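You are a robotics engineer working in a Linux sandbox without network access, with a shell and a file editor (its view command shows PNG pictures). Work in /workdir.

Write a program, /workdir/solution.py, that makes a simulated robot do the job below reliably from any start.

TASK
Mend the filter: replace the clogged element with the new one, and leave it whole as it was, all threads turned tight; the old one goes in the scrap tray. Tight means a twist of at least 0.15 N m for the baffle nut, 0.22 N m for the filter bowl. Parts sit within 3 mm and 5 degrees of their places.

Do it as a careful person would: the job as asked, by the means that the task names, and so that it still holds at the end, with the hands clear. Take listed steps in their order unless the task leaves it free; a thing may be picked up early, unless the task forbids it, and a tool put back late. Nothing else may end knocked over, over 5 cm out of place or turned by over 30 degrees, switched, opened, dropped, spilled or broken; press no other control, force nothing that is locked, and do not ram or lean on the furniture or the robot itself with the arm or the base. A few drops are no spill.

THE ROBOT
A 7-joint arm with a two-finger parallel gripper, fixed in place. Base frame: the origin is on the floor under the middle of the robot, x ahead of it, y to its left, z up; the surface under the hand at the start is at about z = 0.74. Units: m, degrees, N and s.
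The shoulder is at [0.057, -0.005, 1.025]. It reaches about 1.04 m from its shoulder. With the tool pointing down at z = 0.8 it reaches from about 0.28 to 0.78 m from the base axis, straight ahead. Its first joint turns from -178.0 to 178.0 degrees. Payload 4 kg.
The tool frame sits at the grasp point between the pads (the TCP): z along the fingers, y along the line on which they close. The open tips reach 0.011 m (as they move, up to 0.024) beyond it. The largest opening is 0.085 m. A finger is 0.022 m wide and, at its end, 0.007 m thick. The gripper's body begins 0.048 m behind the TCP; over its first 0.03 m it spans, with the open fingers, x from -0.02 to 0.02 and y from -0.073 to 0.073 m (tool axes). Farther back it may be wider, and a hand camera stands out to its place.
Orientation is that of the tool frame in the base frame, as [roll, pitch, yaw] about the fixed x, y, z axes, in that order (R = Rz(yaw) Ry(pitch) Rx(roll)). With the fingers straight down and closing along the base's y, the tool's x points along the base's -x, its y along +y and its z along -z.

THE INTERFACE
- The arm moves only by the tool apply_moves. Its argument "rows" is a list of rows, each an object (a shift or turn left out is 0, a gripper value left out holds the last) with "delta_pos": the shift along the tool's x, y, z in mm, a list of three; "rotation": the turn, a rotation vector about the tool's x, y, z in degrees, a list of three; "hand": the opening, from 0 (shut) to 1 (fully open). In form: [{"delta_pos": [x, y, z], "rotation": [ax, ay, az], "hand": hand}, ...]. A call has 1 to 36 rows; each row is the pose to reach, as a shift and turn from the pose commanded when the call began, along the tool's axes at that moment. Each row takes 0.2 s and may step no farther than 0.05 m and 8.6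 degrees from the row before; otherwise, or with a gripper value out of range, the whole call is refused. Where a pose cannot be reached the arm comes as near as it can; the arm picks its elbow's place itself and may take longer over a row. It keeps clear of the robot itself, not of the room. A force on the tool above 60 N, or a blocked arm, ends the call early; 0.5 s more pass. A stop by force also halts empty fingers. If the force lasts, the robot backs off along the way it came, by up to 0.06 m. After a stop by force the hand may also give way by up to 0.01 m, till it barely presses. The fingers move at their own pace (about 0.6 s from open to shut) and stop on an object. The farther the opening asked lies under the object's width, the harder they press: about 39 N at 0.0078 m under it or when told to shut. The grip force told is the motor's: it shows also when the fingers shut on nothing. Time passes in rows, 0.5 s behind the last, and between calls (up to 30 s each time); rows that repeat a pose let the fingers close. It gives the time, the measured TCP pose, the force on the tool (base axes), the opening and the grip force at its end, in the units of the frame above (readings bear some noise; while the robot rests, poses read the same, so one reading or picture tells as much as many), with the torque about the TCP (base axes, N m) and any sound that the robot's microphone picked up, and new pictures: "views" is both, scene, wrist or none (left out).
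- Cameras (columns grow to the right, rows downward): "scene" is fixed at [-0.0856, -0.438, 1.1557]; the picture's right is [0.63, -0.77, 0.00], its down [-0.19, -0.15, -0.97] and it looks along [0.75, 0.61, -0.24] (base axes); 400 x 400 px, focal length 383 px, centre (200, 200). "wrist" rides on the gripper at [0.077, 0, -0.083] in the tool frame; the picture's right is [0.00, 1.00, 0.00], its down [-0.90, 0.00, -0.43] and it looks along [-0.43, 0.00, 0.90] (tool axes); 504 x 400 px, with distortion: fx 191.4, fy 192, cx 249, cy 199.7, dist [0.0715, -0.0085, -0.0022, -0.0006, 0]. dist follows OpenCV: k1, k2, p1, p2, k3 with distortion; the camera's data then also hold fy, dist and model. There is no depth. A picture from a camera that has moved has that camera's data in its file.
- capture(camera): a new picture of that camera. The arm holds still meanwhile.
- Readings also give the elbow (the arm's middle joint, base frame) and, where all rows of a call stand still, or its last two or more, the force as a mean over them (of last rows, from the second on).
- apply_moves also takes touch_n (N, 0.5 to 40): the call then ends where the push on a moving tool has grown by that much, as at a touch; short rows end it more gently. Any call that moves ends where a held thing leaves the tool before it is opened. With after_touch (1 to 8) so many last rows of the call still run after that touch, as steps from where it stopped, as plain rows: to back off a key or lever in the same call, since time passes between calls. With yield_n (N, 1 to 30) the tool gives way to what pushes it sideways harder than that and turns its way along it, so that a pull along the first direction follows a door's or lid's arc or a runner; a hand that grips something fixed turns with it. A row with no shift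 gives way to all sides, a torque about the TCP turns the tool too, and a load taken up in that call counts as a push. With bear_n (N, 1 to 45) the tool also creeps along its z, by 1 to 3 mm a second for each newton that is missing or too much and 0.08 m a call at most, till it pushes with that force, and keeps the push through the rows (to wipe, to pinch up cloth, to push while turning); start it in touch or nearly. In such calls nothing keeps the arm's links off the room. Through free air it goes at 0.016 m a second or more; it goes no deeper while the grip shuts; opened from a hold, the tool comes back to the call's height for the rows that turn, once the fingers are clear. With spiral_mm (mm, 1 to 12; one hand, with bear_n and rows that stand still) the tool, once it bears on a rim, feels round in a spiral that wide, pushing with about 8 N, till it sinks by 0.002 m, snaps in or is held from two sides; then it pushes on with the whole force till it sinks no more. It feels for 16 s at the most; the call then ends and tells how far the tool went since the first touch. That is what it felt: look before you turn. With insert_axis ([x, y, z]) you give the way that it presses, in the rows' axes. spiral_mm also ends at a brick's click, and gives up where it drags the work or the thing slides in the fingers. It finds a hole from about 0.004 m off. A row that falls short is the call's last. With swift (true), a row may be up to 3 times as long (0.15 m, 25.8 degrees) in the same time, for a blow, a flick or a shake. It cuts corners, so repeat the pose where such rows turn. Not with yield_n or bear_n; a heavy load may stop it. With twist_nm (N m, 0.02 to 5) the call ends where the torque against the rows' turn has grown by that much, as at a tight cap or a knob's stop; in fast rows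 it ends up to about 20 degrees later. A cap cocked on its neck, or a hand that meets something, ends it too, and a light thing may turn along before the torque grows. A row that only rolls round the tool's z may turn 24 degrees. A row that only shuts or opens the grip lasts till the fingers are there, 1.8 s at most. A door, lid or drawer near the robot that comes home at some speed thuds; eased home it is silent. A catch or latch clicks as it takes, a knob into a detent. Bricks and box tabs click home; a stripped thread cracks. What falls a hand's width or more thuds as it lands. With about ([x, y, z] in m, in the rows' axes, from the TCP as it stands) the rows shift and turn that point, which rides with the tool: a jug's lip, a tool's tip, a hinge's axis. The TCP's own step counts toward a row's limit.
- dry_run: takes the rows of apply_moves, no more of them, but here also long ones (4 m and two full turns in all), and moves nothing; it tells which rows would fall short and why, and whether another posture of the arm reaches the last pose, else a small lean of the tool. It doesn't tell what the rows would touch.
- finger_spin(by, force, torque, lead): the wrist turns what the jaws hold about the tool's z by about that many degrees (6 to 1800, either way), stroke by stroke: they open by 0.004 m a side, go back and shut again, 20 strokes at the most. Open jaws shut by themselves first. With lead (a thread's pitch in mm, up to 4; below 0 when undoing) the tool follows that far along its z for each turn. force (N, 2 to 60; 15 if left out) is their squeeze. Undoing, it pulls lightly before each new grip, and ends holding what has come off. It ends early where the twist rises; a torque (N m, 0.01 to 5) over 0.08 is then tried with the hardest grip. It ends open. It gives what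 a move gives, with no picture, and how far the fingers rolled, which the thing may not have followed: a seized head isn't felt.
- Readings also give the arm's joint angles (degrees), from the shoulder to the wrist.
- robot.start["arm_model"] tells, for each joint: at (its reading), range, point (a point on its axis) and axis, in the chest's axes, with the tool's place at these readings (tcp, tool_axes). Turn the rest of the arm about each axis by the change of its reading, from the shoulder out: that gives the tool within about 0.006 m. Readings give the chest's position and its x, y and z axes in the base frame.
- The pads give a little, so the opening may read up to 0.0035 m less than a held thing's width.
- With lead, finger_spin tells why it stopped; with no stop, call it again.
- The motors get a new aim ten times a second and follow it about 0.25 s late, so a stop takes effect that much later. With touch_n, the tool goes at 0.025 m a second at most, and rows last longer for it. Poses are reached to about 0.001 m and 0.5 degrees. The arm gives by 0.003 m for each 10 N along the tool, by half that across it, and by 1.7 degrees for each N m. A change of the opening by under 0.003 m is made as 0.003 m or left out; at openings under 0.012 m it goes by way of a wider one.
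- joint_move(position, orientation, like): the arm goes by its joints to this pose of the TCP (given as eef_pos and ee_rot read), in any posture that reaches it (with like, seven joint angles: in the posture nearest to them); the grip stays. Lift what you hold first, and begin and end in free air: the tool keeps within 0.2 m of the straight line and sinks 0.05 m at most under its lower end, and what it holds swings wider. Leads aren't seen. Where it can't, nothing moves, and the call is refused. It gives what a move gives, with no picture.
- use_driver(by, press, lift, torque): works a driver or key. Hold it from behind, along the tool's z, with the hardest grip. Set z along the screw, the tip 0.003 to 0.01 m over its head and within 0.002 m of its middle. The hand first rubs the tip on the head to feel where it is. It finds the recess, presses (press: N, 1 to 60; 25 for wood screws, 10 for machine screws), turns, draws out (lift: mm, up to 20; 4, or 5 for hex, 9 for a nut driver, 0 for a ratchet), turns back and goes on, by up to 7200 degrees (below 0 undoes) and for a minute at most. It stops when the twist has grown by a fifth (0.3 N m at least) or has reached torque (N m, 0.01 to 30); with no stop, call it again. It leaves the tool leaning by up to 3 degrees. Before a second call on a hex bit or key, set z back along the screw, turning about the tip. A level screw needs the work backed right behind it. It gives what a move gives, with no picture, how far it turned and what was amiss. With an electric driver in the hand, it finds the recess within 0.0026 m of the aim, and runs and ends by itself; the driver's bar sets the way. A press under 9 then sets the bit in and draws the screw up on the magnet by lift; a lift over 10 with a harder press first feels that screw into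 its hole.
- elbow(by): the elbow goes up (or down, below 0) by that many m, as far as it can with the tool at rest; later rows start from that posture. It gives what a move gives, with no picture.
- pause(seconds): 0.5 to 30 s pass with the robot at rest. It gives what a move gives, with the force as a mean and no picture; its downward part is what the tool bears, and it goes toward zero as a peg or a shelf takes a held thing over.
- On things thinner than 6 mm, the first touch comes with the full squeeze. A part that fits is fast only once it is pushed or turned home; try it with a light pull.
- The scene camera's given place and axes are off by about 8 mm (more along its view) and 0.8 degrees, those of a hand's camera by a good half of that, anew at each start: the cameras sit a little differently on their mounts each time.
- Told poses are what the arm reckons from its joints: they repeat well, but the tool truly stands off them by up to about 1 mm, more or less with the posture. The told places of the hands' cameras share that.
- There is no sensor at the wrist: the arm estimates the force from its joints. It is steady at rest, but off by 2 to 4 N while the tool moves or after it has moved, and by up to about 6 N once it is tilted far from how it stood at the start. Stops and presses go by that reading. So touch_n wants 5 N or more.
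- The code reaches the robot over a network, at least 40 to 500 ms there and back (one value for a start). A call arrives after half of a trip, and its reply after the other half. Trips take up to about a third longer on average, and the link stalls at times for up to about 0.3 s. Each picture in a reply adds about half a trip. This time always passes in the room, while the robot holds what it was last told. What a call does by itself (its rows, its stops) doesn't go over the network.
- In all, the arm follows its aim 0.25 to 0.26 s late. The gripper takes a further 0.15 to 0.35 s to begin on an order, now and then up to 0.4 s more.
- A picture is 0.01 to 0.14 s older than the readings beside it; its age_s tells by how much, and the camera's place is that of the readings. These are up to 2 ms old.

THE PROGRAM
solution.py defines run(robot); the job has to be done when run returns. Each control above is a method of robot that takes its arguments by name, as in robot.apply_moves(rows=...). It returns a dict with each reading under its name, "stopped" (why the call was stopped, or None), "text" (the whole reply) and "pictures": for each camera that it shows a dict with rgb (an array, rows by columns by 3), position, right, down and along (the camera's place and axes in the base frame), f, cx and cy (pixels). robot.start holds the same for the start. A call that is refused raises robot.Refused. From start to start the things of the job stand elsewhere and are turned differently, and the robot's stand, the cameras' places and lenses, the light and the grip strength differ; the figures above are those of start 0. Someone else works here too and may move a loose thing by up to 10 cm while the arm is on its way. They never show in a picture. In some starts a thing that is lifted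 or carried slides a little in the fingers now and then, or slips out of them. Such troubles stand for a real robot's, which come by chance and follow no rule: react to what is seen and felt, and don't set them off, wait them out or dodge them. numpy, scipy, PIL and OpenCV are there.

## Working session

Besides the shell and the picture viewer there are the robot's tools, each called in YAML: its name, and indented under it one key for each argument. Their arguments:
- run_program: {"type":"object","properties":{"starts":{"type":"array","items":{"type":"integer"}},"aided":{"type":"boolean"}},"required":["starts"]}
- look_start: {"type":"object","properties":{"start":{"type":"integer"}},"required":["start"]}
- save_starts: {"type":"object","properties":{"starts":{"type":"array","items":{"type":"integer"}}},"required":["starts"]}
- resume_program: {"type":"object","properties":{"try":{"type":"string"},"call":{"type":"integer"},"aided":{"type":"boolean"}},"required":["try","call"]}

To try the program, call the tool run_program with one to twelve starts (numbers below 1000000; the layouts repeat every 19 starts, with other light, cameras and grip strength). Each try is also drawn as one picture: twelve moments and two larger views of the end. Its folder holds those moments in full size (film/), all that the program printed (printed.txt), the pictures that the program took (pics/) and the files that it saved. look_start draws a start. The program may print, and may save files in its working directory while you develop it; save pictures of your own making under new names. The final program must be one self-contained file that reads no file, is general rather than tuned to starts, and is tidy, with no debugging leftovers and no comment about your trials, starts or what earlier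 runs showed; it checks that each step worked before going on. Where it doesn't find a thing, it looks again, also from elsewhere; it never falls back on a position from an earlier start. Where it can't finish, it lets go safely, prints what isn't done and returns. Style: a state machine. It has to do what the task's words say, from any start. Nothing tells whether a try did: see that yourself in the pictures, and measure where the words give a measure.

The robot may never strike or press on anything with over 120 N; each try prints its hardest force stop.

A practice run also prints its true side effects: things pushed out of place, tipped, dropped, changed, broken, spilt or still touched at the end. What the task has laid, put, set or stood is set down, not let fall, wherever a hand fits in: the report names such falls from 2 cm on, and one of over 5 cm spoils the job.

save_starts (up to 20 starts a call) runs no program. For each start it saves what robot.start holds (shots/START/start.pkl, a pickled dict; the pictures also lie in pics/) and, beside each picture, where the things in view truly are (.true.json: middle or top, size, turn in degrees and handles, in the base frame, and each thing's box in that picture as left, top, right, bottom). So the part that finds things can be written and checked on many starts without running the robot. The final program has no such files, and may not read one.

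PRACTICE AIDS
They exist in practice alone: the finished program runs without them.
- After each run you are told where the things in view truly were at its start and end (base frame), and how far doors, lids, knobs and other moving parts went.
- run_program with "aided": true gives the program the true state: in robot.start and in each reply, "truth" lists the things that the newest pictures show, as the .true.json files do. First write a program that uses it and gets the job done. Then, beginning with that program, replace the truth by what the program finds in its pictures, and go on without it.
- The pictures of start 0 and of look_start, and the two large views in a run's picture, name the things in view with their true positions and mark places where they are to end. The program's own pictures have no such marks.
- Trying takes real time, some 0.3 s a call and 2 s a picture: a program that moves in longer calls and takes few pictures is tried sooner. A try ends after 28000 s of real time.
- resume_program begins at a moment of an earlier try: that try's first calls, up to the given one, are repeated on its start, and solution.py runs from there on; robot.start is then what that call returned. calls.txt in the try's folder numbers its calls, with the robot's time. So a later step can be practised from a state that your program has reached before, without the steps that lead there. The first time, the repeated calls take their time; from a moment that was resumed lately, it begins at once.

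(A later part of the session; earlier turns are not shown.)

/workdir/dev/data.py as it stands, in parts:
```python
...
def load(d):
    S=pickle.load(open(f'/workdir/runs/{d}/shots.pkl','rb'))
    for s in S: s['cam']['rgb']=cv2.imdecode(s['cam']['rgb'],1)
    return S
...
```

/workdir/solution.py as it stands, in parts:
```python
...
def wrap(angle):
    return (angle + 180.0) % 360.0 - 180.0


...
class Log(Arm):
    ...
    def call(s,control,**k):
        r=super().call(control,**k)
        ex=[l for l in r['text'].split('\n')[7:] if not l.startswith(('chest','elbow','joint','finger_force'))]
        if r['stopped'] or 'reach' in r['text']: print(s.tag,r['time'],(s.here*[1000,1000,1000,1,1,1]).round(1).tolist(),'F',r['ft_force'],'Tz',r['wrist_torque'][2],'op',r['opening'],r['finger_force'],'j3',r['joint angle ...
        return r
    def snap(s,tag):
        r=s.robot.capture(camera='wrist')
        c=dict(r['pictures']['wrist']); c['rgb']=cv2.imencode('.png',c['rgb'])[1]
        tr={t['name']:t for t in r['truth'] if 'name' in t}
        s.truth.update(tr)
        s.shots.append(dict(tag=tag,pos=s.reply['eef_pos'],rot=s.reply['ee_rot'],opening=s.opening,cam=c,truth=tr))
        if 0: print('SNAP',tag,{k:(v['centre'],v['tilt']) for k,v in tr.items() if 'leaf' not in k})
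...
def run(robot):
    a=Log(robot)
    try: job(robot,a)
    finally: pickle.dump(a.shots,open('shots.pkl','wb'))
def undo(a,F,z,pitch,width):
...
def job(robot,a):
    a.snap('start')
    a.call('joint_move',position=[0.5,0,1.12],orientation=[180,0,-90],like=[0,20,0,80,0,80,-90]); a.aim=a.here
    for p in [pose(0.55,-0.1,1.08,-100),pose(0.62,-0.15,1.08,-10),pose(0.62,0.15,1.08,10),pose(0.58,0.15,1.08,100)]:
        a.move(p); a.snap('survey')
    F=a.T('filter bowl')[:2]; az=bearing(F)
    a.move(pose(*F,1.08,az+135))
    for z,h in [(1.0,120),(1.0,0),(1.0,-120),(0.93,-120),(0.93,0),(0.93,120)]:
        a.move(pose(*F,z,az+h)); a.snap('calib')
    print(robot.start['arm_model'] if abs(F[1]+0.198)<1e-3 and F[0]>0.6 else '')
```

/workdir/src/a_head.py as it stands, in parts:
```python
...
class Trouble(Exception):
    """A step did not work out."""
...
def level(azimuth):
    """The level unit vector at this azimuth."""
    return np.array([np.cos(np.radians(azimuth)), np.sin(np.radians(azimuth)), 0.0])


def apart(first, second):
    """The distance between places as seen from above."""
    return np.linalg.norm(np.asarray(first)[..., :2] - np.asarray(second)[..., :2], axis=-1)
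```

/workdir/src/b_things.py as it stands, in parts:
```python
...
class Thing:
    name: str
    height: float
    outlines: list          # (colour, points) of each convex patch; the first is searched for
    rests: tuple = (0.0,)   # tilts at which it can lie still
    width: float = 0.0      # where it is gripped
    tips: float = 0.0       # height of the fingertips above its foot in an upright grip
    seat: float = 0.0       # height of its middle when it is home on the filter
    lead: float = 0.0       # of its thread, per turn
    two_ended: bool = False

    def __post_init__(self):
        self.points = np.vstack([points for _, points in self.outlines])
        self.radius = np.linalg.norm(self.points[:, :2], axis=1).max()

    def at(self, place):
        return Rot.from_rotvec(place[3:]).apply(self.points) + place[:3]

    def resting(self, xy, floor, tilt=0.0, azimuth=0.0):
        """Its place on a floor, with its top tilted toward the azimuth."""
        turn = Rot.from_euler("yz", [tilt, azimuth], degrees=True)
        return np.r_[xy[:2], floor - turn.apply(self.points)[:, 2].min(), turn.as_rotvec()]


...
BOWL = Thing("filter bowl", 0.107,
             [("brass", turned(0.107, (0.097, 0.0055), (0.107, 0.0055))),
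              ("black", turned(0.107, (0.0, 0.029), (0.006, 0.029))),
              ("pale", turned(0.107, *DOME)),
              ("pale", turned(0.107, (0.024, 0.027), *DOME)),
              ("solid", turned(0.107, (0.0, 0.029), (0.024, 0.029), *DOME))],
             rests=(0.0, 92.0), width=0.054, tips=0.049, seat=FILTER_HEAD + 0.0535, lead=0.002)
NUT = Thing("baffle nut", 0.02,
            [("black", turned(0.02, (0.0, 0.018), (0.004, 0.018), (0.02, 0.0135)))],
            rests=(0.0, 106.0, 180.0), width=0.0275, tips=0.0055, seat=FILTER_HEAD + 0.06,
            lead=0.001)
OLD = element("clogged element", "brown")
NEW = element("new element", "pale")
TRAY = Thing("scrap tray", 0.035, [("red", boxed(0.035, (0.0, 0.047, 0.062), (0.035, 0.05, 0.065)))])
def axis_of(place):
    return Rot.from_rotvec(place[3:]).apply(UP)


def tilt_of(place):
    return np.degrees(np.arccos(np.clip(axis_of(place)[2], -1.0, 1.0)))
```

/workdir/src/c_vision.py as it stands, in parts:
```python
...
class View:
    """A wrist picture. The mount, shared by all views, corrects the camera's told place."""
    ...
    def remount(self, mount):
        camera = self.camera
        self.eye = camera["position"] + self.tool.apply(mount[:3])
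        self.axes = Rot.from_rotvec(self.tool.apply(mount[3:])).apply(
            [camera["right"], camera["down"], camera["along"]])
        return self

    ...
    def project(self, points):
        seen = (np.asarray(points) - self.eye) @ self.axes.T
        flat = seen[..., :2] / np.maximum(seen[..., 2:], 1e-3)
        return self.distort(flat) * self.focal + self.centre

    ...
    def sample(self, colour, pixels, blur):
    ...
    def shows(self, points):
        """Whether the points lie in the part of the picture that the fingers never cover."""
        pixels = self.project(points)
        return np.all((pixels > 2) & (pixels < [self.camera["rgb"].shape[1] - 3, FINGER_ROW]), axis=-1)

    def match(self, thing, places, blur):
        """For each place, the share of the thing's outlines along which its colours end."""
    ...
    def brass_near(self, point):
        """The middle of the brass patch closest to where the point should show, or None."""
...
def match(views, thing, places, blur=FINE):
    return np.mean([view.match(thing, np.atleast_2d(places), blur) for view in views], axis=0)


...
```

```bash
cd /workdir/src && python - <<'E'
s=open('b_things.py').read()
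s=s.replace("    two_ended: bool = False\n","    two_ended: bool = False\n    sure: float = 0.42      # the match from which it counts as seen\n")
s=s.replace("seat=FILTER_HEAD + 0.0535, lead=0.002)","seat=FILTER_HEAD + 0.0535, lead=0.002,\n             sure=0.26)")
s=s.replace("DOME = ","DRAIN = FILTER_HEAD + 0.102\nDOME = ")
s+='''def moved(place, turn, shift):
    """The place after a turn about the origin and a shift."""
    return np.r_[turn.apply(place[:3]) + shift, (turn * Rot.from_rotvec(place[3:])).as_rotvec()]


'''
open('b_things.py','w').write(s)
E
cat > d_arm.py <<'E'
# ---------------------------------------------------------------------------------------------
# The arm. A pose is the TCP, the heading of the hand's camera side, and the hand's lean from
# upright as a level rotation vector. Its pitch is that lean, counted toward the camera side.

FULL_OPENING = 0.085
SHOULDER = np.array([0.06, 0.0, 1.025])
UPPER_ARM, FOREARM, HAND = 0.4208, 0.3143, 0.3095
REACH = 0.724
PITCHES = -60.0, 35.0
POINTING_DOWN = Rot.from_euler("x", 180, degrees=True)


def pose(point, heading, pitch=0.0):
    return np.r_[point, heading, pitch * level(heading + 90.0)[:2]]


def rotation(poses):
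    lean = np.concatenate([poses[..., 4:], 0.0 * poses[..., :1]], axis=-1)
    return (Rot.from_rotvec(lean, degrees=True)
            * Rot.from_rotvec(poses[..., 3:4] * UP, degrees=True) * POINTING_DOWN)


def raised(hand, height, turn=0.0):
    return hand + [0.0, 0.0, height, turn, 0.0, 0.0]


def backed(hand, distance):
    """The pose drawn back along the fingers."""
    return hand - np.r_[rotation(hand).apply(UP) * distance, 0.0, 0.0, 0.0]


def bearing(point):
    """The heading at which the last joint stands in the middle of its range over this point."""
    return np.degrees(np.arctan2(point[1], point[0] - SHOULDER[0]))


def strain(poses):
    """How badly each pose suits the arm with its elbow up; 0 within easy reach."""
    turns = rotation(poses)
    fingers, camera_side = turns.apply(UP), turns.apply([1.0, 0.0, 0.0])
    span = poses[:, :3] - HAND * fingers - SHOULDER
    length = np.linalg.norm(span, axis=1, keepdims=True)
    along = span / length
    above = UP - along * along[:, 2:]
    above /= np.linalg.norm(above, axis=1, keepdims=True)
    cosine = np.clip((length ** 2 + FOREARM ** 2 - UPPER_ARM ** 2) / (2 * length * FOREARM), -1, 1)
    forearm = along * cosine - above * np.sqrt(1.0 - cosine ** 2)
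    bend = np.arccos(np.clip((forearm * fingers).sum(axis=1), -1.0, 1.0))
    roll = np.arccos(np.clip((forearm * camera_side).sum(axis=1) / (np.sin(bend) + 1e-6), -1, 1))
    excesses = [300.0 * (length[:, 0] - REACH), 30.0 * (0.33 - length[:, 0]),
                0.3 * (np.degrees(bend) - 113.0), 0.03 * (35.0 - np.degrees(bend)),
                0.05 * (np.degrees(roll) - 138.0)]
    return np.maximum(excesses, 0.0).sum(axis=0)


def within_reach(hand):
    """The pose, drawn in toward the robot as far as it has to be."""
    span = hand[:3] - HAND * rotation(hand).apply(UP) - SHOULDER
    radius = np.sqrt(max((REACH + 0.004) ** 2 - span[2] ** 2, 0.0))
    excess = max(0.0, 1.0 - radius / np.linalg.norm(span[:2]))
    return hand - np.r_[span[:2] * excess, 0.0, 0.0, 0.0, 0.0]


def fingertips(opening):
    """How far the tips reach beyond the TCP."""
    return np.interp(opening, [0.028, 0.054, FULL_OPENING], [0.024, 0.021, 0.011])


def hand_points(opening, closing_to):
    """Points on the outside of the hand and its camera, in the tool's axes."""
    tips = fingertips(closing_to)
    fingers = [[x * half_width, side * (opening / 2 + y * thickness), tips - back]
               for back, thickness, half_width in [(0.0, 0.007, 0.011), (0.012, 0.009, 0.011),
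                                                   (0.024, 0.012, 0.011), (0.038, 0.02, 0.013),
                                                   (0.055, 0.028, 0.016), (0.075, 0.031, 0.02)]
               for x in (-1, 0, 1) for y in (0, 1) for side in (-1, 1)]
    palm = [[x, y, -0.048] for x in (-0.02, 0.0, 0.02) for y in (-0.02, 0.0, 0.02)]
    body = [level(azimuth) * 0.046 - UP * back
            for azimuth in range(0, 360, 30) for back in (0.075, 0.11, 0.16, 0.22, 0.31)]
    camera = [[x, y, z] for x, z in [(0.055, -0.088), (0.075, -0.078), (0.098, -0.068), (0.106, -0.095)]
              for y in np.linspace(-0.045, 0.045, 7)]
    return np.vstack([fingers, palm, body, camera])


class Arm:
    """Runs the robot's relative moves toward poses given in the base frame."""

    def __init__(self, robot):
        self.robot = robot
        self.reply = robot.start
        self.aim = self.here

    @property
    def here(self):
        turn = Rot.from_euler("xyz", self.reply["ee_rot"], degrees=True)
        lean = Rot.align_vectors([turn.apply(UP)], [-UP])[0]
        side = (lean.inv() * turn).apply([1.0, 0.0, 0.0])
        middle = bearing(self.reply["eef_pos"])
        heading = middle + wrap(np.degrees(np.arctan2(side[1], side[0])) - middle)
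        return np.r_[self.reply["eef_pos"], heading, lean.as_rotvec(degrees=True)[:2]]

    @property
    def opening(self):
        return self.reply["opening"]

    def call(self, control, **arguments):
        self.reply = getattr(self.robot, control)(**arguments)
        return self.reply

    def follow(self, path, opening=None, **options):
        """Runs a list of poses, and tells whether the hand came through without a stop."""
        for first in range(0, len(path), 36):
            stretch = path[first:first + 36]
            back = rotation(self.aim).inv()
            rows = [{"delta_pos": (1000 * back.apply(hand[:3] - self.aim[:3])).tolist(),
                     "rotation": (back * rotation(hand)).as_rotvec(degrees=True).tolist()}
                    for hand in stretch]
            if opening is not None:
                rows[0]["hand"] = float(np.clip(opening / FULL_OPENING, 0.0, 1.0))
            self.call("apply_moves", rows=rows, **options)
            if self.reply["stopped"] or "out of reach" in self.reply["text"]:
                self.aim = self.here
                return False
            self.aim = stretch[-1].copy()
        return True

    def move(self, *targets, step=0.03, turn=20.0, **options):
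        """Goes straight from target to target, by at most this step and turn in a row."""
        path = [self.aim]
        for target in targets:
            start, change = path[-1], target - path[-1]
            shift, angle = np.linalg.norm(change[:3]), abs(change[3]) + np.linalg.norm(change[4:])
            only_rolls = not (start[4:].any() or target[4:].any()) and shift < 2e-5 * angle
            count = int(np.ceil(max(shift / step, angle / (turn if only_rolls else min(turn, 8.0)), 1)))
            path += [start + change * row / count for row in range(1, count + 1)]
        return self.follow(path[1:] + path[-1:], **options)

    def trim(self):
        """Takes out what the hand, in free air, stands off its aim."""
        target = self.aim
        for _ in range(2):
            error = np.abs(self.here - target)
            if error[:3].max() < 0.0006 and error[4:].max() < 0.3:
                break
            self.aim = self.here
            self.move(target)

    def fingers(self, opening):
        self.follow([self.aim], opening)
        return self.opening


E
cat > e_room.py <<'E'
# ---------------------------------------------------------------------------------------------
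# The room: where the table is bare, and how high everything else stands on it.

CELL = 0.01
CORNER = np.array([0.2, -0.95])
FILTER_STEPS = (0.066, TABLE + 0.008), (0.052, FILTER_HEAD + 0.002), (0.027, FILTER_HEAD + 0.014)
STUD_TIP = FILTER_HEAD + 0.065
TALLEST = 0.29


class Room:
    def __init__(self):
        self.cells = np.dstack([*(np.indices((105, 170)) * CELL + CORNER[:, None, None]),
                                np.full((105, 170), TABLE)])
        self.bare = np.zeros(self.cells.shape[:2], bool)
        self.to_edge = self.into_wall = None
        self.axis = None
        self.places = {}

    def note(self, view):
        """Adds the bare table that a view shows; big unseen stretches count as tall walls."""
        seen = view.sample("table", view.project(self.cells), FINE) > 0.6
        self.bare |= seen & view.shows(self.cells) & (apart(self.cells, view.eye) < 0.6)
        self.bare |= self.tops(self.cells, 0.012) > TABLE
        labels, _ = ndimage.label(self.bare)
        table = labels == 1 + np.bincount(labels.ravel(), minlength=2)[1:].argmax()
        rows, columns = (np.flatnonzero(table.sum(axis=other) > 4) for other in (1, 0))
        if not (len(rows) and len(columns)):
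            raise Trouble("the table is not in view")
        walls = ndimage.binary_opening(~table, np.ones((5, 5)))
        self.to_edge = ndimage.distance_transform_edt(~walls) * CELL
        beside = np.zeros(table.shape[1], bool)
        beside[max(columns[0] - 8, 0):columns[0] + 2] = beside[columns[-1] - 1:columns[-1] + 9] = True
        walls[:rows[0] + 2] = walls[:, beside] = False
        self.into_wall = CELL * (ndimage.distance_transform_edt(walls)
                                 - ndimage.distance_transform_edt(~walls))

    def read(self, grid, points):
        index = np.moveaxis((points[..., :2] - CORNER) / CELL, -1, 0)
        return ndimage.map_coordinates(grid, index, order=1, mode="nearest")

    def outside(self, thing, points):
        """How far the points lie outside the thing, as seen from above."""
        ways = COMPASS[::2] @ Rot.from_rotvec(self.places[thing][5] * UP).as_matrix()[:2, :2].T
        bounds = (thing.at(self.places[thing])[:, :2] @ ways.T).max(axis=0)
        return (points[..., :2] @ ways.T - bounds).max(axis=-1)

    def tops(self, points, margin, skip=None):
        """The height of the filter and the loose things within a margin of the points."""
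        tops = np.full(points.shape[:-1], TABLE)
        if self.axis is not None:
            distance = apart(points, self.axis) - margin
            for radius, top in (*FILTER_STEPS, (0.004, STUD_TIP)):
                tops[distance < radius] = top
        for thing, place in self.places.items():
            if thing is not skip:
                distance = self.outside(thing, points)
                top = thing.at(place)[:, 2].max()
                if thing is TRAY:
                    top = np.where(distance < -0.005 - margin, TRAY_FLOOR, top)
                tops = np.where(distance < margin, np.maximum(tops, top), tops)
        return tops

    def depths(self, points, margin, skip=None):
        """How deep the points lie inside anything; below 0 where they are free."""
        walls = TABLE + np.clip(6.0 * (self.read(self.into_wall, points) + margin), 0.0, TALLEST)
        return np.maximum(walls, self.tops(points, margin, skip)) - points[..., 2]

    def in_tray(self, points):
        return self.outside(TRAY, points) < -0.008 if TRAY in self.places else points[..., 0] < 0.0

    def could_hold(self, thing, places):
        """Whether the thing can be at each of these places."""
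        return ((self.read(self.to_edge, places) > 0.004) & (places[:, 2] > TABLE + 0.004)
                & (self.tops(places, -0.004, thing) < places[:, 2] + 0.012))

    def free_spots(self, thing, near):
        """Places on the bare table with room for the thing and the hand, best first."""
        cells = self.cells[::2, ::2].reshape(-1, 3)
        cells = cells[(self.read(self.to_edge, cells) > 0.05) & (apart(cells, SHOULDER) > 0.38)]
        cells = cells[(self.tops(cells, thing.radius + 0.03, thing) <= TABLE)
                      & (apart(cells, SHOULDER) < 0.66)]
        if not len(cells):
            raise Trouble("there is no free spot on the table")
        cost = (apart(cells, near) + 0.5 * apart(cells, self.axis)
                + 3.0 * np.maximum(0.13 - self.read(self.to_edge, cells), 0.0))
        return cells[np.argsort(cost)]


E
cat > f_job.py <<'E'
# ---------------------------------------------------------------------------------------------
# The hand's skills: finding, picking, carrying, setting down and turning.

HEADINGS = np.arange(-135.0, 136.0, 15.0)
STROKE = 250.0
TIGHT = 0.4
MAX_STROKES = 14


def placed(poses, points):
    """The tool's points in the base frame, for each pose."""
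    return points @ rotation(poses).as_matrix().transpose(0, 2, 1) + poses[:, None, :3]


def clearing(thing):
    """How far behind its grip the fingertips are clear of the thing."""
    return thing.height - thing.tips + 0.014


class Worker:
    def __init__(self, robot):
        self.arm = Arm(robot)
        self.room = Room()
        self.mount = np.zeros(6)
        self.held = None    # the thing in the fingers
        self.hold = None    # its place in the tool's axes
        self.slant = 0.0    # the hand's pitch at which it stands upright
        self.home = {}      # heights at which the parts showed before they were taken off

    # Moving

    def feel(self, *targets, **options):
        """A move that may end early; tells whether it went through."""
        through = self.arm.move(*targets, **options)
        if self.held and (self.arm.opening < 0.6 * self.held.width
                          or "left the tool" in (self.arm.reply["stopped"] or "")):
            thing, self.held = self.held, None
            self.room.places[thing] = thing.resting(self.arm.here, TABLE)
            raise Trouble(f"the {thing.name} slipped out of the fingers")
        return through

    def go(self, *targets, **options):
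        if not self.feel(*targets, **options):
            raise Trouble(f"a move ended early ({self.arm.reply['stopped'] or 'out of reach'})")

    def body(self):
        points = hand_points(self.arm.opening, self.arm.opening)
        return np.vstack([points, self.held.at(self.hold)]) if self.held else points

    def best(self, poses, costs, points, skip):
        """The index of the pose that does best by its cost, the arm's reach and the room."""
        poses = np.array(poses)
        points = placed(poses, points)
        deepest = self.room.depths(points, 0.003, skip).max(axis=1)
        crowded = (self.room.depths(points, 0.015, skip) > 0.001).sum(axis=1)
        return np.argmin(np.array(costs) + strain(poses) + 0.5 * strain(raised(poses, 0.03))
                         + 400.0 * np.maximum(deepest - 0.001, 0.0) + 0.03 * crowded)

    def travel(self, goal):
        """Goes to a pose in free air, no higher over things than it has to."""
        start = self.arm.aim
        count = 2 + int(max(apart(start, goal) / 0.02, np.abs(goal - start)[3:].max() / 8.0))
        path = np.linspace(start, goal, count)
        depth = self.room.depths(placed(path, self.body()), 0.012, self.held).max(axis=1)
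        needed = path[:, 2] + depth + 0.012
        if self.held:
            path[:, 2] = min(start[2], goal[2])
        falls = 1.5 * np.maximum(apart(path[:, None], path[None]) - 0.02, 0.0)
        path[:, 2] = np.maximum(path[:, 2], (needed - falls).max(axis=1))
        path = [within_reach(hand) for hand in path]
        step = 0.022 if self.held else 0.04
        if path[0][2] > start[2] + 0.005:
            self.go(path[0], step=step)
        if apart(start, goal) < 1e-4 and not np.r_[start[4:], goal[4:]].any():
            path = [raised(path[-1], 0.0)]
        self.go(*path[1 - len(path):], within_reach(goal), step=step)

    def over_axis(self, height, side):
        """The upright pose over the filter, with the heading counted from the middle one."""
        return pose([*self.room.axis, height], bearing(self.room.axis) + side)

    # Looking

    def look(self):
        view = View(self.arm.call("capture", camera="wrist"), self.mount)
        self.room.note(view)
        return view

    def look_at(self, thing, point, distance, heading):
        poses = np.array([backed(pose(point, bearing(point) + side, pitch), distance + more)
                          for side in HEADINGS for pitch in (0, -15, -30, -45) for more in (0.0, 0.05)])
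        eyes = placed(poses, np.array([[0.077, 0.0, -0.083]]))
        sights = point + UP * 0.004 + (eyes - point) * np.linspace(0.15, 1.0, 12)[:, None]
        hidden = (self.room.depths(sights, 0.008, thing) > 0.0).any(axis=1)
        costs = (abs(poses[:, 3] - heading) / 150.0 + np.linalg.norm(poses[:, 4:], axis=1) / 30.0
                 + 4.0 * np.linalg.norm(poses[:, :3] - point, axis=1) + 0.8 * hidden)
        self.travel(poses[self.best(poses, costs, self.body(), self.held)])
        return self.look()

    def recognise(self, views, thing):
        """The thing's place as all these views show it, or None."""
        room, settled = self.room, []
        for tilt in thing.rests:
            guesses = views[-1].guesses(thing, TABLE, tilt)
            if thing is not TRAY:
                guesses[room.in_tray(guesses), 2] += TRAY_FLOOR - TABLE
            guesses = guesses[room.could_hold(thing, guesses)]
            if len(guesses):
                settled.append(fit(views, thing, guesses, SLIDING))
        if thing is not TRAY:
            stacked = [[*room.axis, thing.seat + gap, 0, 0, 0] for gap in np.arange(0, 0.02, 0.003)]
            settled.append(fit(views, thing, stacked, np.diag([0.002, 0.002, 0.002, 0, 0, 0])))
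            for _, place in list(settled):
                score, leaning = fit(views, thing, place, TUMBLING, rounds=20)
                if apart(leaning, room.axis) < 0.03 or room.could_hold(thing, leaning[None])[0]:
                    settled.append((score - 0.22 * thing.sure, leaning))
        for score, place in sorted(settled, key=lambda found: -found[0]):
            weakest = min(match([view], thing, place)[0] for view in views)
            on_top = apart(place, room.axis) > 0.03 or place[2] > thing.seat - 0.006
            if score > thing.sure and weakest > 0.7 * thing.sure and on_top:
                return place
        return None

    def follow_up(self, view, thing, place):
        """The thing's place if the view shows it close to the given one, else None."""
        score, seen = fit([view], thing, place, 0.6 * SLIDING)
        return seen if score > thing.sure and apart(seen, place) < 0.012 else None

    def locate(self, thing, heading=None):
        """Looks where the thing was last, then round about, till two views agree on it."""
        room = self.room
        last = room.places.get(thing, thing.resting(room.axis + [0.0, 0.2], TABLE))
        heading = self.arm.aim[3] if heading is None else heading
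        view = self.look_at(thing, last[:3], 0.09 + thing.height / 2, heading)
        seen = self.follow_up(view, thing, last)
        if seen is not None and apart(seen, last) < 0.004 and tilt_of(last) < 1.0:
            if match([view], thing, seen)[0] > 1.5 * thing.sure or self.on_filter(thing, seen):
                room.places[thing] = seen
                return seen
        room.places.pop(thing, None)
        stations = room.cells[5::18, 5::22].reshape(-1, 3)
        stations = stations[(room.read(room.to_edge, stations) > 0.02) & (apart(stations, SHOULDER) < 0.85)]
        stations = [np.r_[last[:2], TABLE]] * 2 + sorted(stations, key=lambda spot: apart(spot, last))
        for station in stations:
            for _ in range(3):
                glimpse = self.recognise([view], thing)
                if glimpse is None:
                    break
                earlier, view = view, self.look_at(thing, glimpse[:3], 0.11 + thing.height / 2,
                                                   self.other_side())
                place = self.recognise([earlier, view], thing)
                if place is not None:
                    room.places[thing] = place
                    return place
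            view = self.look_at(thing, station, 0.24, self.other_side())
        room.places[thing] = last
        raise Trouble(f"the {thing.name} is not to be found")

    def other_side(self):
        """A heading a third of a turn on from the present one."""
        middle = bearing(self.arm.aim)
        return middle + wrap(self.arm.aim[3] - middle + 120.0)

    def on_filter(self, thing, place):
        return (apart(place, self.room.axis) < 0.006 and place[2] > thing.seat - 0.006
                and min(tilt_of(place), 180.0 - tilt_of(place) * thing.two_ended) < 12.0)

    def height_on_filter(self, thing):
        """The height at which the part shows on the filter's axis, always from the same pose."""
        self.travel(self.over_axis(thing.seat + thing.height / 2 + 0.045, 90.0))
        self.arm.trim()
        score, place = fit([self.look()], thing, [*self.room.axis, thing.seat, 0, 0, 0],
                           np.array([[0.0, 0.0, 0.004, 0, 0, 0],
                                     [*0.001 * level(self.arm.aim[3] + 90.0), 0, 0, 0]]))
        return place[2] if score > 0.8 * thing.sure else None

    # Picking up and setting down

    def plan_grip(self, thing, place, heading):
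        """The pose from which to grip the thing, and the slant that the grip then has."""
        grips = []
        for axis in (axis_of(place), -axis_of(place))[:1 + thing.two_ended]:
            tilt = np.degrees(np.arccos(np.clip(axis[2], -1.0, 1.0)))
            toward = np.degrees(np.arctan2(axis[1], axis[0]))
            if 0.1 < tilt < 179.9:
                ways = [(wrap(toward - bearing(place)), -tilt), (wrap(toward + 180 - bearing(place)), tilt)]
            else:
                ways = [(side, tilt) for side in HEADINGS]
            for side, offset in ways:
                for pitch in {*np.arange(PITCHES[0], PITCHES[1] + 1, 5.0), np.clip(-offset, *PITCHES)}:
                    grips.append(self.grip_pose(thing, place, axis, side, pitch, wrap(pitch + offset))
                                 + (abs(bearing(place) + side - heading) / 400.0 + abs(pitch) / 150.0,))
        costs = [cost + (0.0 if abs(slant) < 0.2 else 1.2) + min(self.misfit(thing, slant) / 4.0, 1.5)
                 + abs(slant) / 300.0 for _, slant, cost in grips]
        points = hand_points(thing.width + 0.018, thing.width)
        return grips[self.best([grip[0] for grip in grips], costs, points, thing)][:2]

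    def grip_pose(self, thing, place, axis, side, pitch, slant):
        along = thing.tips + 0.008 + 0.007 * abs(np.sin(np.radians(slant))) - thing.height / 2
        hand = backed(pose(place[:3] + axis * along, bearing(place) + side, pitch),
                      fingertips(thing.width) - 0.008)
        floor = TRAY_FLOOR if self.room.in_tray(place) else TABLE
        lowest = placed(hand[None], hand_points(thing.width, thing.width)[:12])[0, :, 2].min()
        return raised(hand, max(0.0, floor + 0.003 - lowest)), slant

    @staticmethod
    def misfit(thing, slant):
        """By how many degrees a grip of this slant misses letting the thing be stood up."""
        return max(abs(slant - np.clip(slant, *PITCHES)) - (30.0 if thing is NUT else 6.0), 0.0)

    def pick(self, thing, place, heading):
        """Grips a loose thing, once two looks in a row have shown it at the same place."""
        self.arm.fingers(FULL_OPENING)
        for _ in range(5):
            grip, slant = self.plan_grip(thing, place, heading)
            heading = grip[3]
            self.travel(backed(grip, clearing(thing) if abs(slant) < 30.0 else 0.06))
            self.arm.trim()
            seen = self.follow_up(self.look(), thing, place)
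            if seen is None:
                break
            shift, place = seen[:3] - place[:3], seen
            self.room.places[thing] = seen
            if np.linalg.norm(shift) < 0.003:
                grip[:3] += shift
                self.arm.fingers(thing.width + 0.024)
                self.go(backed(grip, 0.025))
                self.go(grip, step=0.005, touch_n=9.0)
                self.arm.trim()
                return self.close_on(thing, place, slant)
        raise Trouble(f"the {thing.name} has moved")

    def close_on(self, thing, place, slant):
        back = rotation(self.arm.aim).inv()
        width = self.arm.fingers(0.0)
        widest = thing.width + (0.004 if abs(slant) < 0.2 else 0.012)
        if not thing.width - 0.005 < width < widest:
            raise Trouble(f"the fingers did not get a proper grip on the {thing.name}")
        self.held, self.slant = thing, slant
        self.hold = moved(place, back, -back.apply(self.arm.aim[:3]))
        self.hold[1] = 0.0

    def release(self):
        """Opens the fingers, notes where the thing is left, and draws back from it."""
        thing, hand = self.held, self.arm.here
        self.held = None
        self.arm.fingers(thing.width + 0.022)
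        self.room.places[thing] = moved(self.hold, rotation(hand), hand[:3])
        self.go(within_reach(backed(self.arm.aim, clearing(thing) + 0.01)))
        self.arm.fingers(FULL_OPENING)

    def plan_landing(self, spots, floor, pitches):
        """The pose that sets the held thing on one of the spots; pitches come with their costs."""
        poses, costs = [], []
        for pitch, cost in pitches:
            for side in HEADINGS[::2]:
                hand = pose([0.0, 0.0, 0.0], bearing(spots[0]) + side, pitch)
                place = moved(self.hold, rotation(hand), 0.0)
                height = floor - self.held.at(place)[:, 2].min()
                for rank, spot in enumerate(spots):
                    poses.append(hand + np.r_[spot[:2] - place[:2], height, 0.0, 0.0, 0.0])
                    costs.append(cost + 0.04 * rank + abs(hand[3] - self.arm.aim[3]) / 300.0)
        points = hand_points(self.held.width + 0.022, self.held.width)
        return poses[self.best(poses, costs, points, self.held)]

    def land(self, landing, floor):
        """Lowers the held thing till it touches, and lets it go."""
        thing = self.held
        self.travel(raised(landing, 0.02))
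        if self.feel(raised(landing, -0.012), step=0.003, touch_n=6.0):
            raise Trouble(f"the {thing.name} did not come to stand on anything")
        self.release()
        place = self.room.places[thing]
        if tilt_of(place) < 35.0 or thing.two_ended and tilt_of(place) > 145.0:
            self.room.places[thing] = thing.resting(place, floor)

    def set_aside(self):
        """Stands the held thing on the table, or lays it there if the grip does not allow that."""
        thing = self.held
        if self.misfit(thing, self.slant) == 0.0:
            pitches = [(np.clip(self.slant, *PITCHES), 0.0)]
        else:
            lying = [wrap(self.slant + sign * thing.rests[1]) for sign in (-1, 1)]
            pitches = [(np.clip(min(lying, key=lambda pitch: abs(pitch + 12.0)), *PITCHES), 0.0)]
        spots = self.room.free_spots(thing, self.arm.aim)
        self.land(self.plan_landing(spots[np.unique(np.geomspace(1, len(spots), 24).astype(int)) - 1],
                                    TABLE, pitches), TABLE)

    # Working on the filter

    def grip_height(self, thing, middle):
        return middle - thing.height / 2 + thing.tips + fingertips(thing.width)

    def grip_on_filter(self, thing, middle, side):
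        grip = self.over_axis(self.grip_height(thing, middle), side)
        self.travel(raised(grip, clearing(thing)))
        self.arm.fingers(thing.width + 0.024)
        self.go(grip, step=0.005, touch_n=9.0)
        self.arm.trim()
        self.close_on(thing, np.r_[self.room.axis, middle, 0.0, 0.0, 0.0], 0.0)

    def regrip(self, height, side):
        """Lets go of the part on its thread, turns the wrist back and grips it again."""
        thing, self.held = self.held, None
        middle = thing.seat + height - self.grip_height(thing, thing.seat)
        self.room.places[thing] = np.r_[self.room.axis, middle, 0.0, 0.0, 0.0]
        self.arm.fingers(thing.width + 0.014)
        self.go(self.over_axis(height, self.arm.aim[3] - bearing(self.room.axis)),
                self.over_axis(height, side))
        self.close_on(thing, self.room.places[thing], 0.0)

    def take_off(self, thing, middle):
        """Unscrews the part if it has a thread, and lifts it clear of its seat."""
        self.grip_on_filter(thing, middle, -STROKE / 2 if thing.lead else 90.0)
        rise = thing.lead * STROKE / 360.0
        for _ in range(MAX_STROKES if thing.lead else 0):
            start, height = self.arm.aim, self.arm.here[2]
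            self.go(raised(start, 0.002), raised(start, 0.002 + rise, STROKE),
                    raised(start, 0.005 + rise, STROKE))
            if self.arm.here[2] - height > rise + 0.0035:
                break
            self.regrip(start[2] + rise, -STROKE / 2)
        if not self.feel(raised(self.arm.aim, 0.02), step=0.005, touch_n=12.0):
            self.release()
            raise Trouble(f"the {thing.name} does not come off")

    def put_on(self, thing):
        """Lowers the held part onto the filter till it meets its seat or its thread."""
        side = STROKE / 2 if thing.lead else np.clip(self.arm.aim[3] - bearing(self.room.axis), -90, 120)
        seated = self.over_axis(thing.seat + self.hold[2], side)
        top = self.room.tops(self.room.axis[None], 0.02, thing)[0]
        self.travel(raised(seated, top + 0.012 - (thing.seat - thing.height / 2)))
        self.arm.trim()
        self.look()
        self.feel(raised(seated, -0.006), step=0.003, touch_n=6.0)

    def tighten(self, thing):
        """Turns the held part home, till the twist has risen in two strokes in a row."""
        lowest, stops = self.grip_height(thing, thing.seat), 0
        for _ in range(MAX_STROKES):
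            turn = 60.0 if stops else self.arm.aim[3] - bearing(self.room.axis) + STROKE / 2
            pressed = raised(self.arm.aim, -0.0015)
            self.go(pressed)
            self.feel(raised(pressed, -thing.lead * turn / 360.0, -turn),
                      turn=5.0 if stops else 12.0, twist_nm=TIGHT)
            stops = stops + 1 if "torque grew" in (self.arm.reply["stopped"] or "") else 0
            if stops == 2:
                return True
            side = self.arm.aim[3] - bearing(self.room.axis)
            self.regrip(max(self.arm.here[2], lowest), max(side, -50.0) if stops else STROKE / 2)
        return False


# ---------------------------------------------------------------------------------------------
# The job. A state's step returns True once it has seen that its work is done.

SURVEY = [((0.55, -0.1), -100.0), ((0.6, -0.15), -10.0), ((0.6, 0.15), 10.0), ((0.58, 0.15), 100.0)]
SURVEY_HEIGHT = TABLE + 0.34
MAX_PASSES = 14


class Job(Worker):
    def __init__(self, robot):
        super().__init__(robot)
        self.views = []
        self.states = {
            "find the filter": (self.survey, "measure the filter"),
            "measure the filter": (self.calibrate, "take the bowl off"),
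            "take the bowl off": (lambda: self.remove(BOWL), "take the nut off"),
            "take the nut off": (lambda: self.remove(NUT), "scrap the old element"),
            "scrap the old element": (self.scrap, "fit the new element"),
            "fit the new element": (lambda: self.install(NEW, OLD), "tighten the nut"),
            "tighten the nut": (lambda: self.install(NUT, NUT), "tighten the bowl"),
            "tighten the bowl": (lambda: self.install(BOWL, BOWL), None),
        }

    def run(self):
        state, passes = "find the filter", 0
        while state and passes < MAX_PASSES:
            step, following = self.states[state]
            passes += 1
            try:
                if step():
                    state, passes = following, 0
            except (Trouble, self.arm.robot.Refused) as trouble:
                print(f"{state}: {trouble}")
                self.let_go()
        self.withdraw()
        names = list(self.states)
        print("Not done: " + ", ".join(names[names.index(state):]) if state else "The filter is mended.")

    def let_go(self):
        """Puts down whatever is still held, and brings the open hand up into free air."""
        self.arm.aim = self.arm.here
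        try:
            if self.held:
                self.set_aside()
        except (Trouble, self.arm.robot.Refused):
            self.arm.move(raised(self.arm.aim, -0.2), step=0.005, touch_n=6.0)
        self.held = None
        self.arm.fingers(min(self.arm.opening + 0.022, FULL_OPENING))
        self.arm.move(within_reach(backed(self.arm.aim, np.clip(TABLE + 0.22 - self.arm.aim[2], 0, 0.09))))
        self.arm.fingers(FULL_OPENING)

    def withdraw(self):
        self.arm.move(within_reach(raised(self.arm.aim, max(0.0, TABLE + 0.28 - self.arm.aim[2]))))

    def survey(self):
        """Looks over the table from four sides for a bowl that stands on a filter head."""
        offset = np.array([0.04, 0.06]) * (-1) ** (len(self.views) // 4) * bool(self.views)
        (x, y), heading = SURVEY[0]
        self.arm.call("joint_move", position=[x, y, SURVEY_HEIGHT + 0.04],
                      orientation=[180.0, 0.0, heading], like=[0, 20, 0, 80, 0, 80, heading])
        self.arm.aim = self.arm.here
        for xy, heading in SURVEY:
            self.go(pose([*xy + offset, SURVEY_HEIGHT], heading), step=0.04)
            self.views.append(View(self.arm.call("capture", camera="wrist"), self.mount))
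        guesses = [(view, view.guesses(BOWL, FILTER_HEAD, 0.0)) for view in self.views]
        finds = [fit([view], BOWL, places, SLIDING) for view, places in guesses if len(places)]
        places = np.array([place for score, place in finds if score > BOWL.sure]).reshape(-1, 6)
        agreeing = max((places[apart(places, place) < 0.025] for place in places), key=len, default=[])
        if len(agreeing) < 2:
            raise Trouble("the filter is not to be seen")
        self.room.axis = agreeing[:, :2].mean(axis=0)
        return True

    def calibrate(self):
        """Turns the camera round the bowl's drain, which gives both its mount and the axis."""
        room, views = self.room, []
        self.go(within_reach(self.over_axis(SURVEY_HEIGHT, 120.0)))
        for above, side in [(0.1, 120), (0.1, 0), (0.1, -120), (0.036, -120), (0.036, 0), (0.036, 120)]:
            self.go(self.over_axis(DRAIN + above, side))
            views.append(View(self.arm.call("capture", camera="wrist"), self.mount))
        drain = np.r_[room.axis, DRAIN]
        spots = [(view, view.brass_near(drain))
                 for view in views + [view for view in self.views if view.shows(drain)]]
        spots = [(view, pixel) for view, pixel in spots if pixel is not None]

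        def misses(guess):
            pixels = [view.remount(guess[:6]).project([*guess[6:], DRAIN]) - pixel for view, pixel in spots]
            return np.r_[np.ravel(pixels) / 0.3, guess[:3] / 0.004, guess[3:6] / 0.008]

        result = least_squares(misses, np.r_[self.mount, room.axis], x_scale=0.01, loss="soft_l1")
        shift = apart(result.x[6:], room.axis)
        if len(spots) < 6 or np.median(abs(result.fun)) > 2.0 or shift > 0.03:
            raise Trouble("the pictures of the drain do not agree")
        self.mount, room.axis = result.x[:6], result.x[6:]
        room.places = {thing: np.r_[room.axis, thing.seat, 0.0, 0.0, 0.0] for thing in (BOWL, NUT, OLD)}
        for view in self.views + views:
            room.note(view.remount(self.mount))
        for thing in (TRAY, NEW):
            guesses = np.vstack([view.guesses(thing, TABLE, 0.0) for view in self.views])
            score, place = fit(self.views, thing, guesses, SLIDING) if len(guesses) else (0.0, None)
            if score > thing.sure:
                room.places[thing] = place
        room.note(views[-1])
        return True

    def first_sight(self, thing):
        """Notes how high a part shows while it is still home; tells whether it was the first look."""
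        if thing in self.home:
            return False
        height = self.height_on_filter(thing)
        if height is None:
            raise Trouble(f"the {thing.name} is not to be seen on the filter")
        self.home[thing] = height
        return True

    def remove(self, thing):
        place = self.room.places[thing] if self.first_sight(thing) else self.locate(thing)
        if self.on_filter(thing, place):
            self.take_off(thing, place[2])
        elif tilt_of(place) > 1.0 or apart(place, self.room.axis) < 0.065 + thing.radius:
            self.pick(thing, place, self.arm.aim[3])
        else:
            return True
        self.set_aside()
        return False

    def scrap(self):
        room = self.room
        place = room.places[OLD] if self.first_sight(OLD) else self.locate(OLD)
        if self.on_filter(OLD, place):
            self.take_off(OLD, place[2])
        else:
            self.locate(TRAY)
            if room.in_tray(place) and place[2] < TABLE + TRAY.height:
                return True
            self.pick(OLD, place, self.arm.aim[3])
        for _ in range(3):
            tray = self.locate(TRAY)
            spots = [moved(np.r_[x, y, np.zeros(4)], Rot.from_rotvec(tray[3:]), tray[:3])[:3]
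                     for x in (0.0, -0.015, 0.015) for y in (0.0, -0.025, 0.025)]
            ways = [wrap(self.slant + tilt) for tilt in (0.0, 90.0, 180.0, 270.0)]
            pitches = [(pitch, min(abs(pitch - way) for way in ways) / 15.0 + abs(pitch) / 60.0)
                       for pitch in np.arange(-30.0, 11.0, 5.0)]
            landing = self.plan_landing(spots, TRAY_FLOOR, pitches)
            self.travel(raised(landing, 0.045))
            seen = self.follow_up(self.look(), TRAY, tray)
            if seen is not None:
                self.land(landing, TRAY_FLOOR)
                return False
        raise Trouble("the scrap tray keeps moving")

    def install(self, thing, like):
        heading = bearing(self.room.axis) + 105.0
        place = self.locate(thing, heading)
        if self.on_filter(thing, place):
            self.grip_on_filter(thing, place[2], STROKE / 2)
        else:
            self.pick(thing, place, heading)
            if abs(self.slant) > 0.2 or np.linalg.norm(self.arm.aim[4:]) > 1.0:
                self.set_aside()
                return False
            self.put_on(thing)
        tight = self.tighten(thing) if thing.lead else True
        self.release()
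        height = self.height_on_filter(thing)
        if height is None:
            raise Trouble(f"the {thing.name} is not to be seen on the filter")
        if abs(height - self.home[like]) < 0.002 and tight:
            self.room.places[thing] = np.r_[self.room.axis, thing.seat, 0.0, 0.0, 0.0]
            return True
        print(f"The {thing.name} is not home and tight; it comes off for another go.")
        self.take_off(thing, thing.seat + height - self.home[like])
        self.set_aside()
        return False


def run(robot):
    Job(robot).run()
E
cd ../dev && cat > tail.py <<'E'


# ===== development logging (not part of the final program) =====
import pickle, sys, traceback
_run = run
class _Logged:
    def __init__(s, robot):
        s.robot = robot; s.start = robot.start; s.Refused = robot.Refused; s.shots = []; s.log = open('log.txt', 'w'); s.job = None; s.n = 0; s.last = robot.start
    def __getattr__(s, control):
        def call(**k):
            f = sys._getframe(1); names = []
            while f: names.append(f.f_code.co_name); f = f.f_back
            tag = '<'.join([n for n in names[:names.index('run')] if n not in ('call', 'follow', 'move', 'feel', 'go', '<lambda>')][:3])
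            s.n += 1
            try: r = getattr(s.robot, control)(**k)
            except s.Refused as e:
                print(s.n, tag, 'REFUSED', e, file=s.log, flush=True); raise
            s.last = r
            ex = [l[:130] for l in r['text'].split('\n')[7:] if l and not l.startswith(('chest', 'elbow', 'joint', 'finger_force'))]
            a = Arm.__new__(Arm); a.reply = r
            line = f"{s.n} {r['time']:.0f} {tag} {(a.here*[1000,1000,1000,1,1,1]).round(1).tolist()}"
            if control == 'capture':
                c = dict(r['pictures']['wrist']); c['rgb'] = cv2.imencode('.png', c['rgb'])[1]
                tr = {t['name']: t for t in r.get('truth', []) if 'centre' in t}
                j = s.job
                s.shots.append(dict(tag=tag, n=s.n, pos=r['eef_pos'], rot=r['ee_rot'], opening=r['opening'], cam=c, truth=tr, mount=j.mount.copy(), axis=j.room.axis, held=j.held and j.held.name, hold=j.hold, places={t.name: p.copy() for t, p in j.room.places.items()}))
                line += f" SHOT{len(s.shots)-1} " + str({k[:7]: (v['centre'], v['tilt']) for k, v in tr.items() if 'leaf' not in k and 'tray' not in k})
            else:
                line += f" F{r['ft_force']} Tz{r['wrist_torque'][2]} op{r['opening']} j{[round(x) for x in r['joint angles'][2:]]} {ex or ''}"
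            print(line, file=s.log, flush=True)
            return r
        return call
def run(robot):
    global print
    L = _Logged(robot); L.job = Job(L); _print = print
    def logged(*a, **k):
        if 'file' in k: return _print(*a, **k)
        _print(f"[{L.n}]", *a); _print('>>>', *a, file=L.log, flush=True)
    print = logged
    try: L.job.run()
    except Exception: print(traceback.format_exc()[-900:])
    finally:
        pickle.dump(L.shots, open('shots.pkl', 'wb')); print = _print
E
cat > build.sh <<'E'
#!/bin/sh
cd /workdir; cat src/[a-y]_*.py > solution.py; [ "$1" = dev ] && cat dev/tail.py >> solution.py; [ -n "$2" ] && cat $2 >> solution.py; python -c "import ast;ast.parse(open('/workdir/solution.py').read())"; wc -l solution.py
E
chmod +x build.sh; ./build.sh dev; python - <<'E'
import pickle
s=pickle.load(open('/workdir/shots/0/start.pkl','rb')); print(s.keys()); print(s['text']); print({k:v for k,v in s['pictures']['wrist'].items() if k!='rgb'})
E
grep -h "stopped\|left the" ../runs/016_start*/printed.txt | sed 's/.*\[.\(stopped\|heard\)/\1/' | cut -c1-220 | sort | uniq | head
```

```text
1087 solution.py
dict_keys(['stopped', 'text', 'time', 'eef_pos', 'ee_rot', 'ft_force', 'wrist_torque', 'opening', 'finger_force', 'joint angles', 'elbow', 'chest position', 'chest axes', 'pictures', 'arm_model'])
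time: 0.0
eef_pos: [0.4484, 0.1004, 1.1278]
ee_rot: [-179.9, 0.1, -179.9]
ft_force: [0.0, 0.0, 0.0]
wrist_torque: [0.0, 0.0, 0.0]
opening: 0.0851
finger_force: 0.1
joint angles: [-29.4, 23.7, -68.8, 76.5, 22.2, 94.1, 144.1]
elbow: [0.198, -0.0891, 1.4121]
chest position: [-0.0001, -0.0003, 1.0246]
chest axes: [[1.0, 0.0, 0.0], [0.0, 1.0, 0.0], [0.0, 0.0, 1.0]]
{'position': array([0.3711, 0.0994, 1.2103]), 'right': array([-7.e-04,  1.e+00, -9.e-04]), 'down': array([0.9025, 0.001 , 0.4308]), 'along': array([ 4.308e-01, -6.000e-04, -9.025e-01]), 'f': 191.4, 'cx': 249.0, 'cy': 199.7, 'fy': 192.0, 'dist': array([ 0.0715, -0.0085, -0.0022, -0.0006,  0.    ]), 'model': 'radial', 'age_s': 0.022}
heard: thud', 'stopped in row 18: the held thing left the tool; the commanded pose is now the measured one']
heard: thud', 'stopped in row 29: the held thing left the tool; the commanded pose is now the measured one']
heard: thud', 'stopped in row 31: the held thing left the tool; the commanded pose is now the measured one']
stopped in row 10: the force on the tool changed by as much as was asked; the commanded pose now lies on the row's line, as far along as the tool got"]
stopped in row 11: the force on the tool changed by as much as was asked; the commanded pose now lies on the row's line, as far along as the tool got"]
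stopped in row 12: the force on the tool changed by as much as was asked; the commanded pose now lies on the row's line, as far along as the tool got"]
stopped in row 13: the force on the tool changed by as much as was asked; the commanded pose now lies on the row's line, as far along as the tool got"]
stopped in row 15: the held thing left the tool; the commanded pose is now the measured one']
stopped in row 16: the torque grew by the amount asked; the commanded pose is now the measured one']
stopped in row 17: the torque grew by the amount asked; the commanded pose is now the measured one']
```

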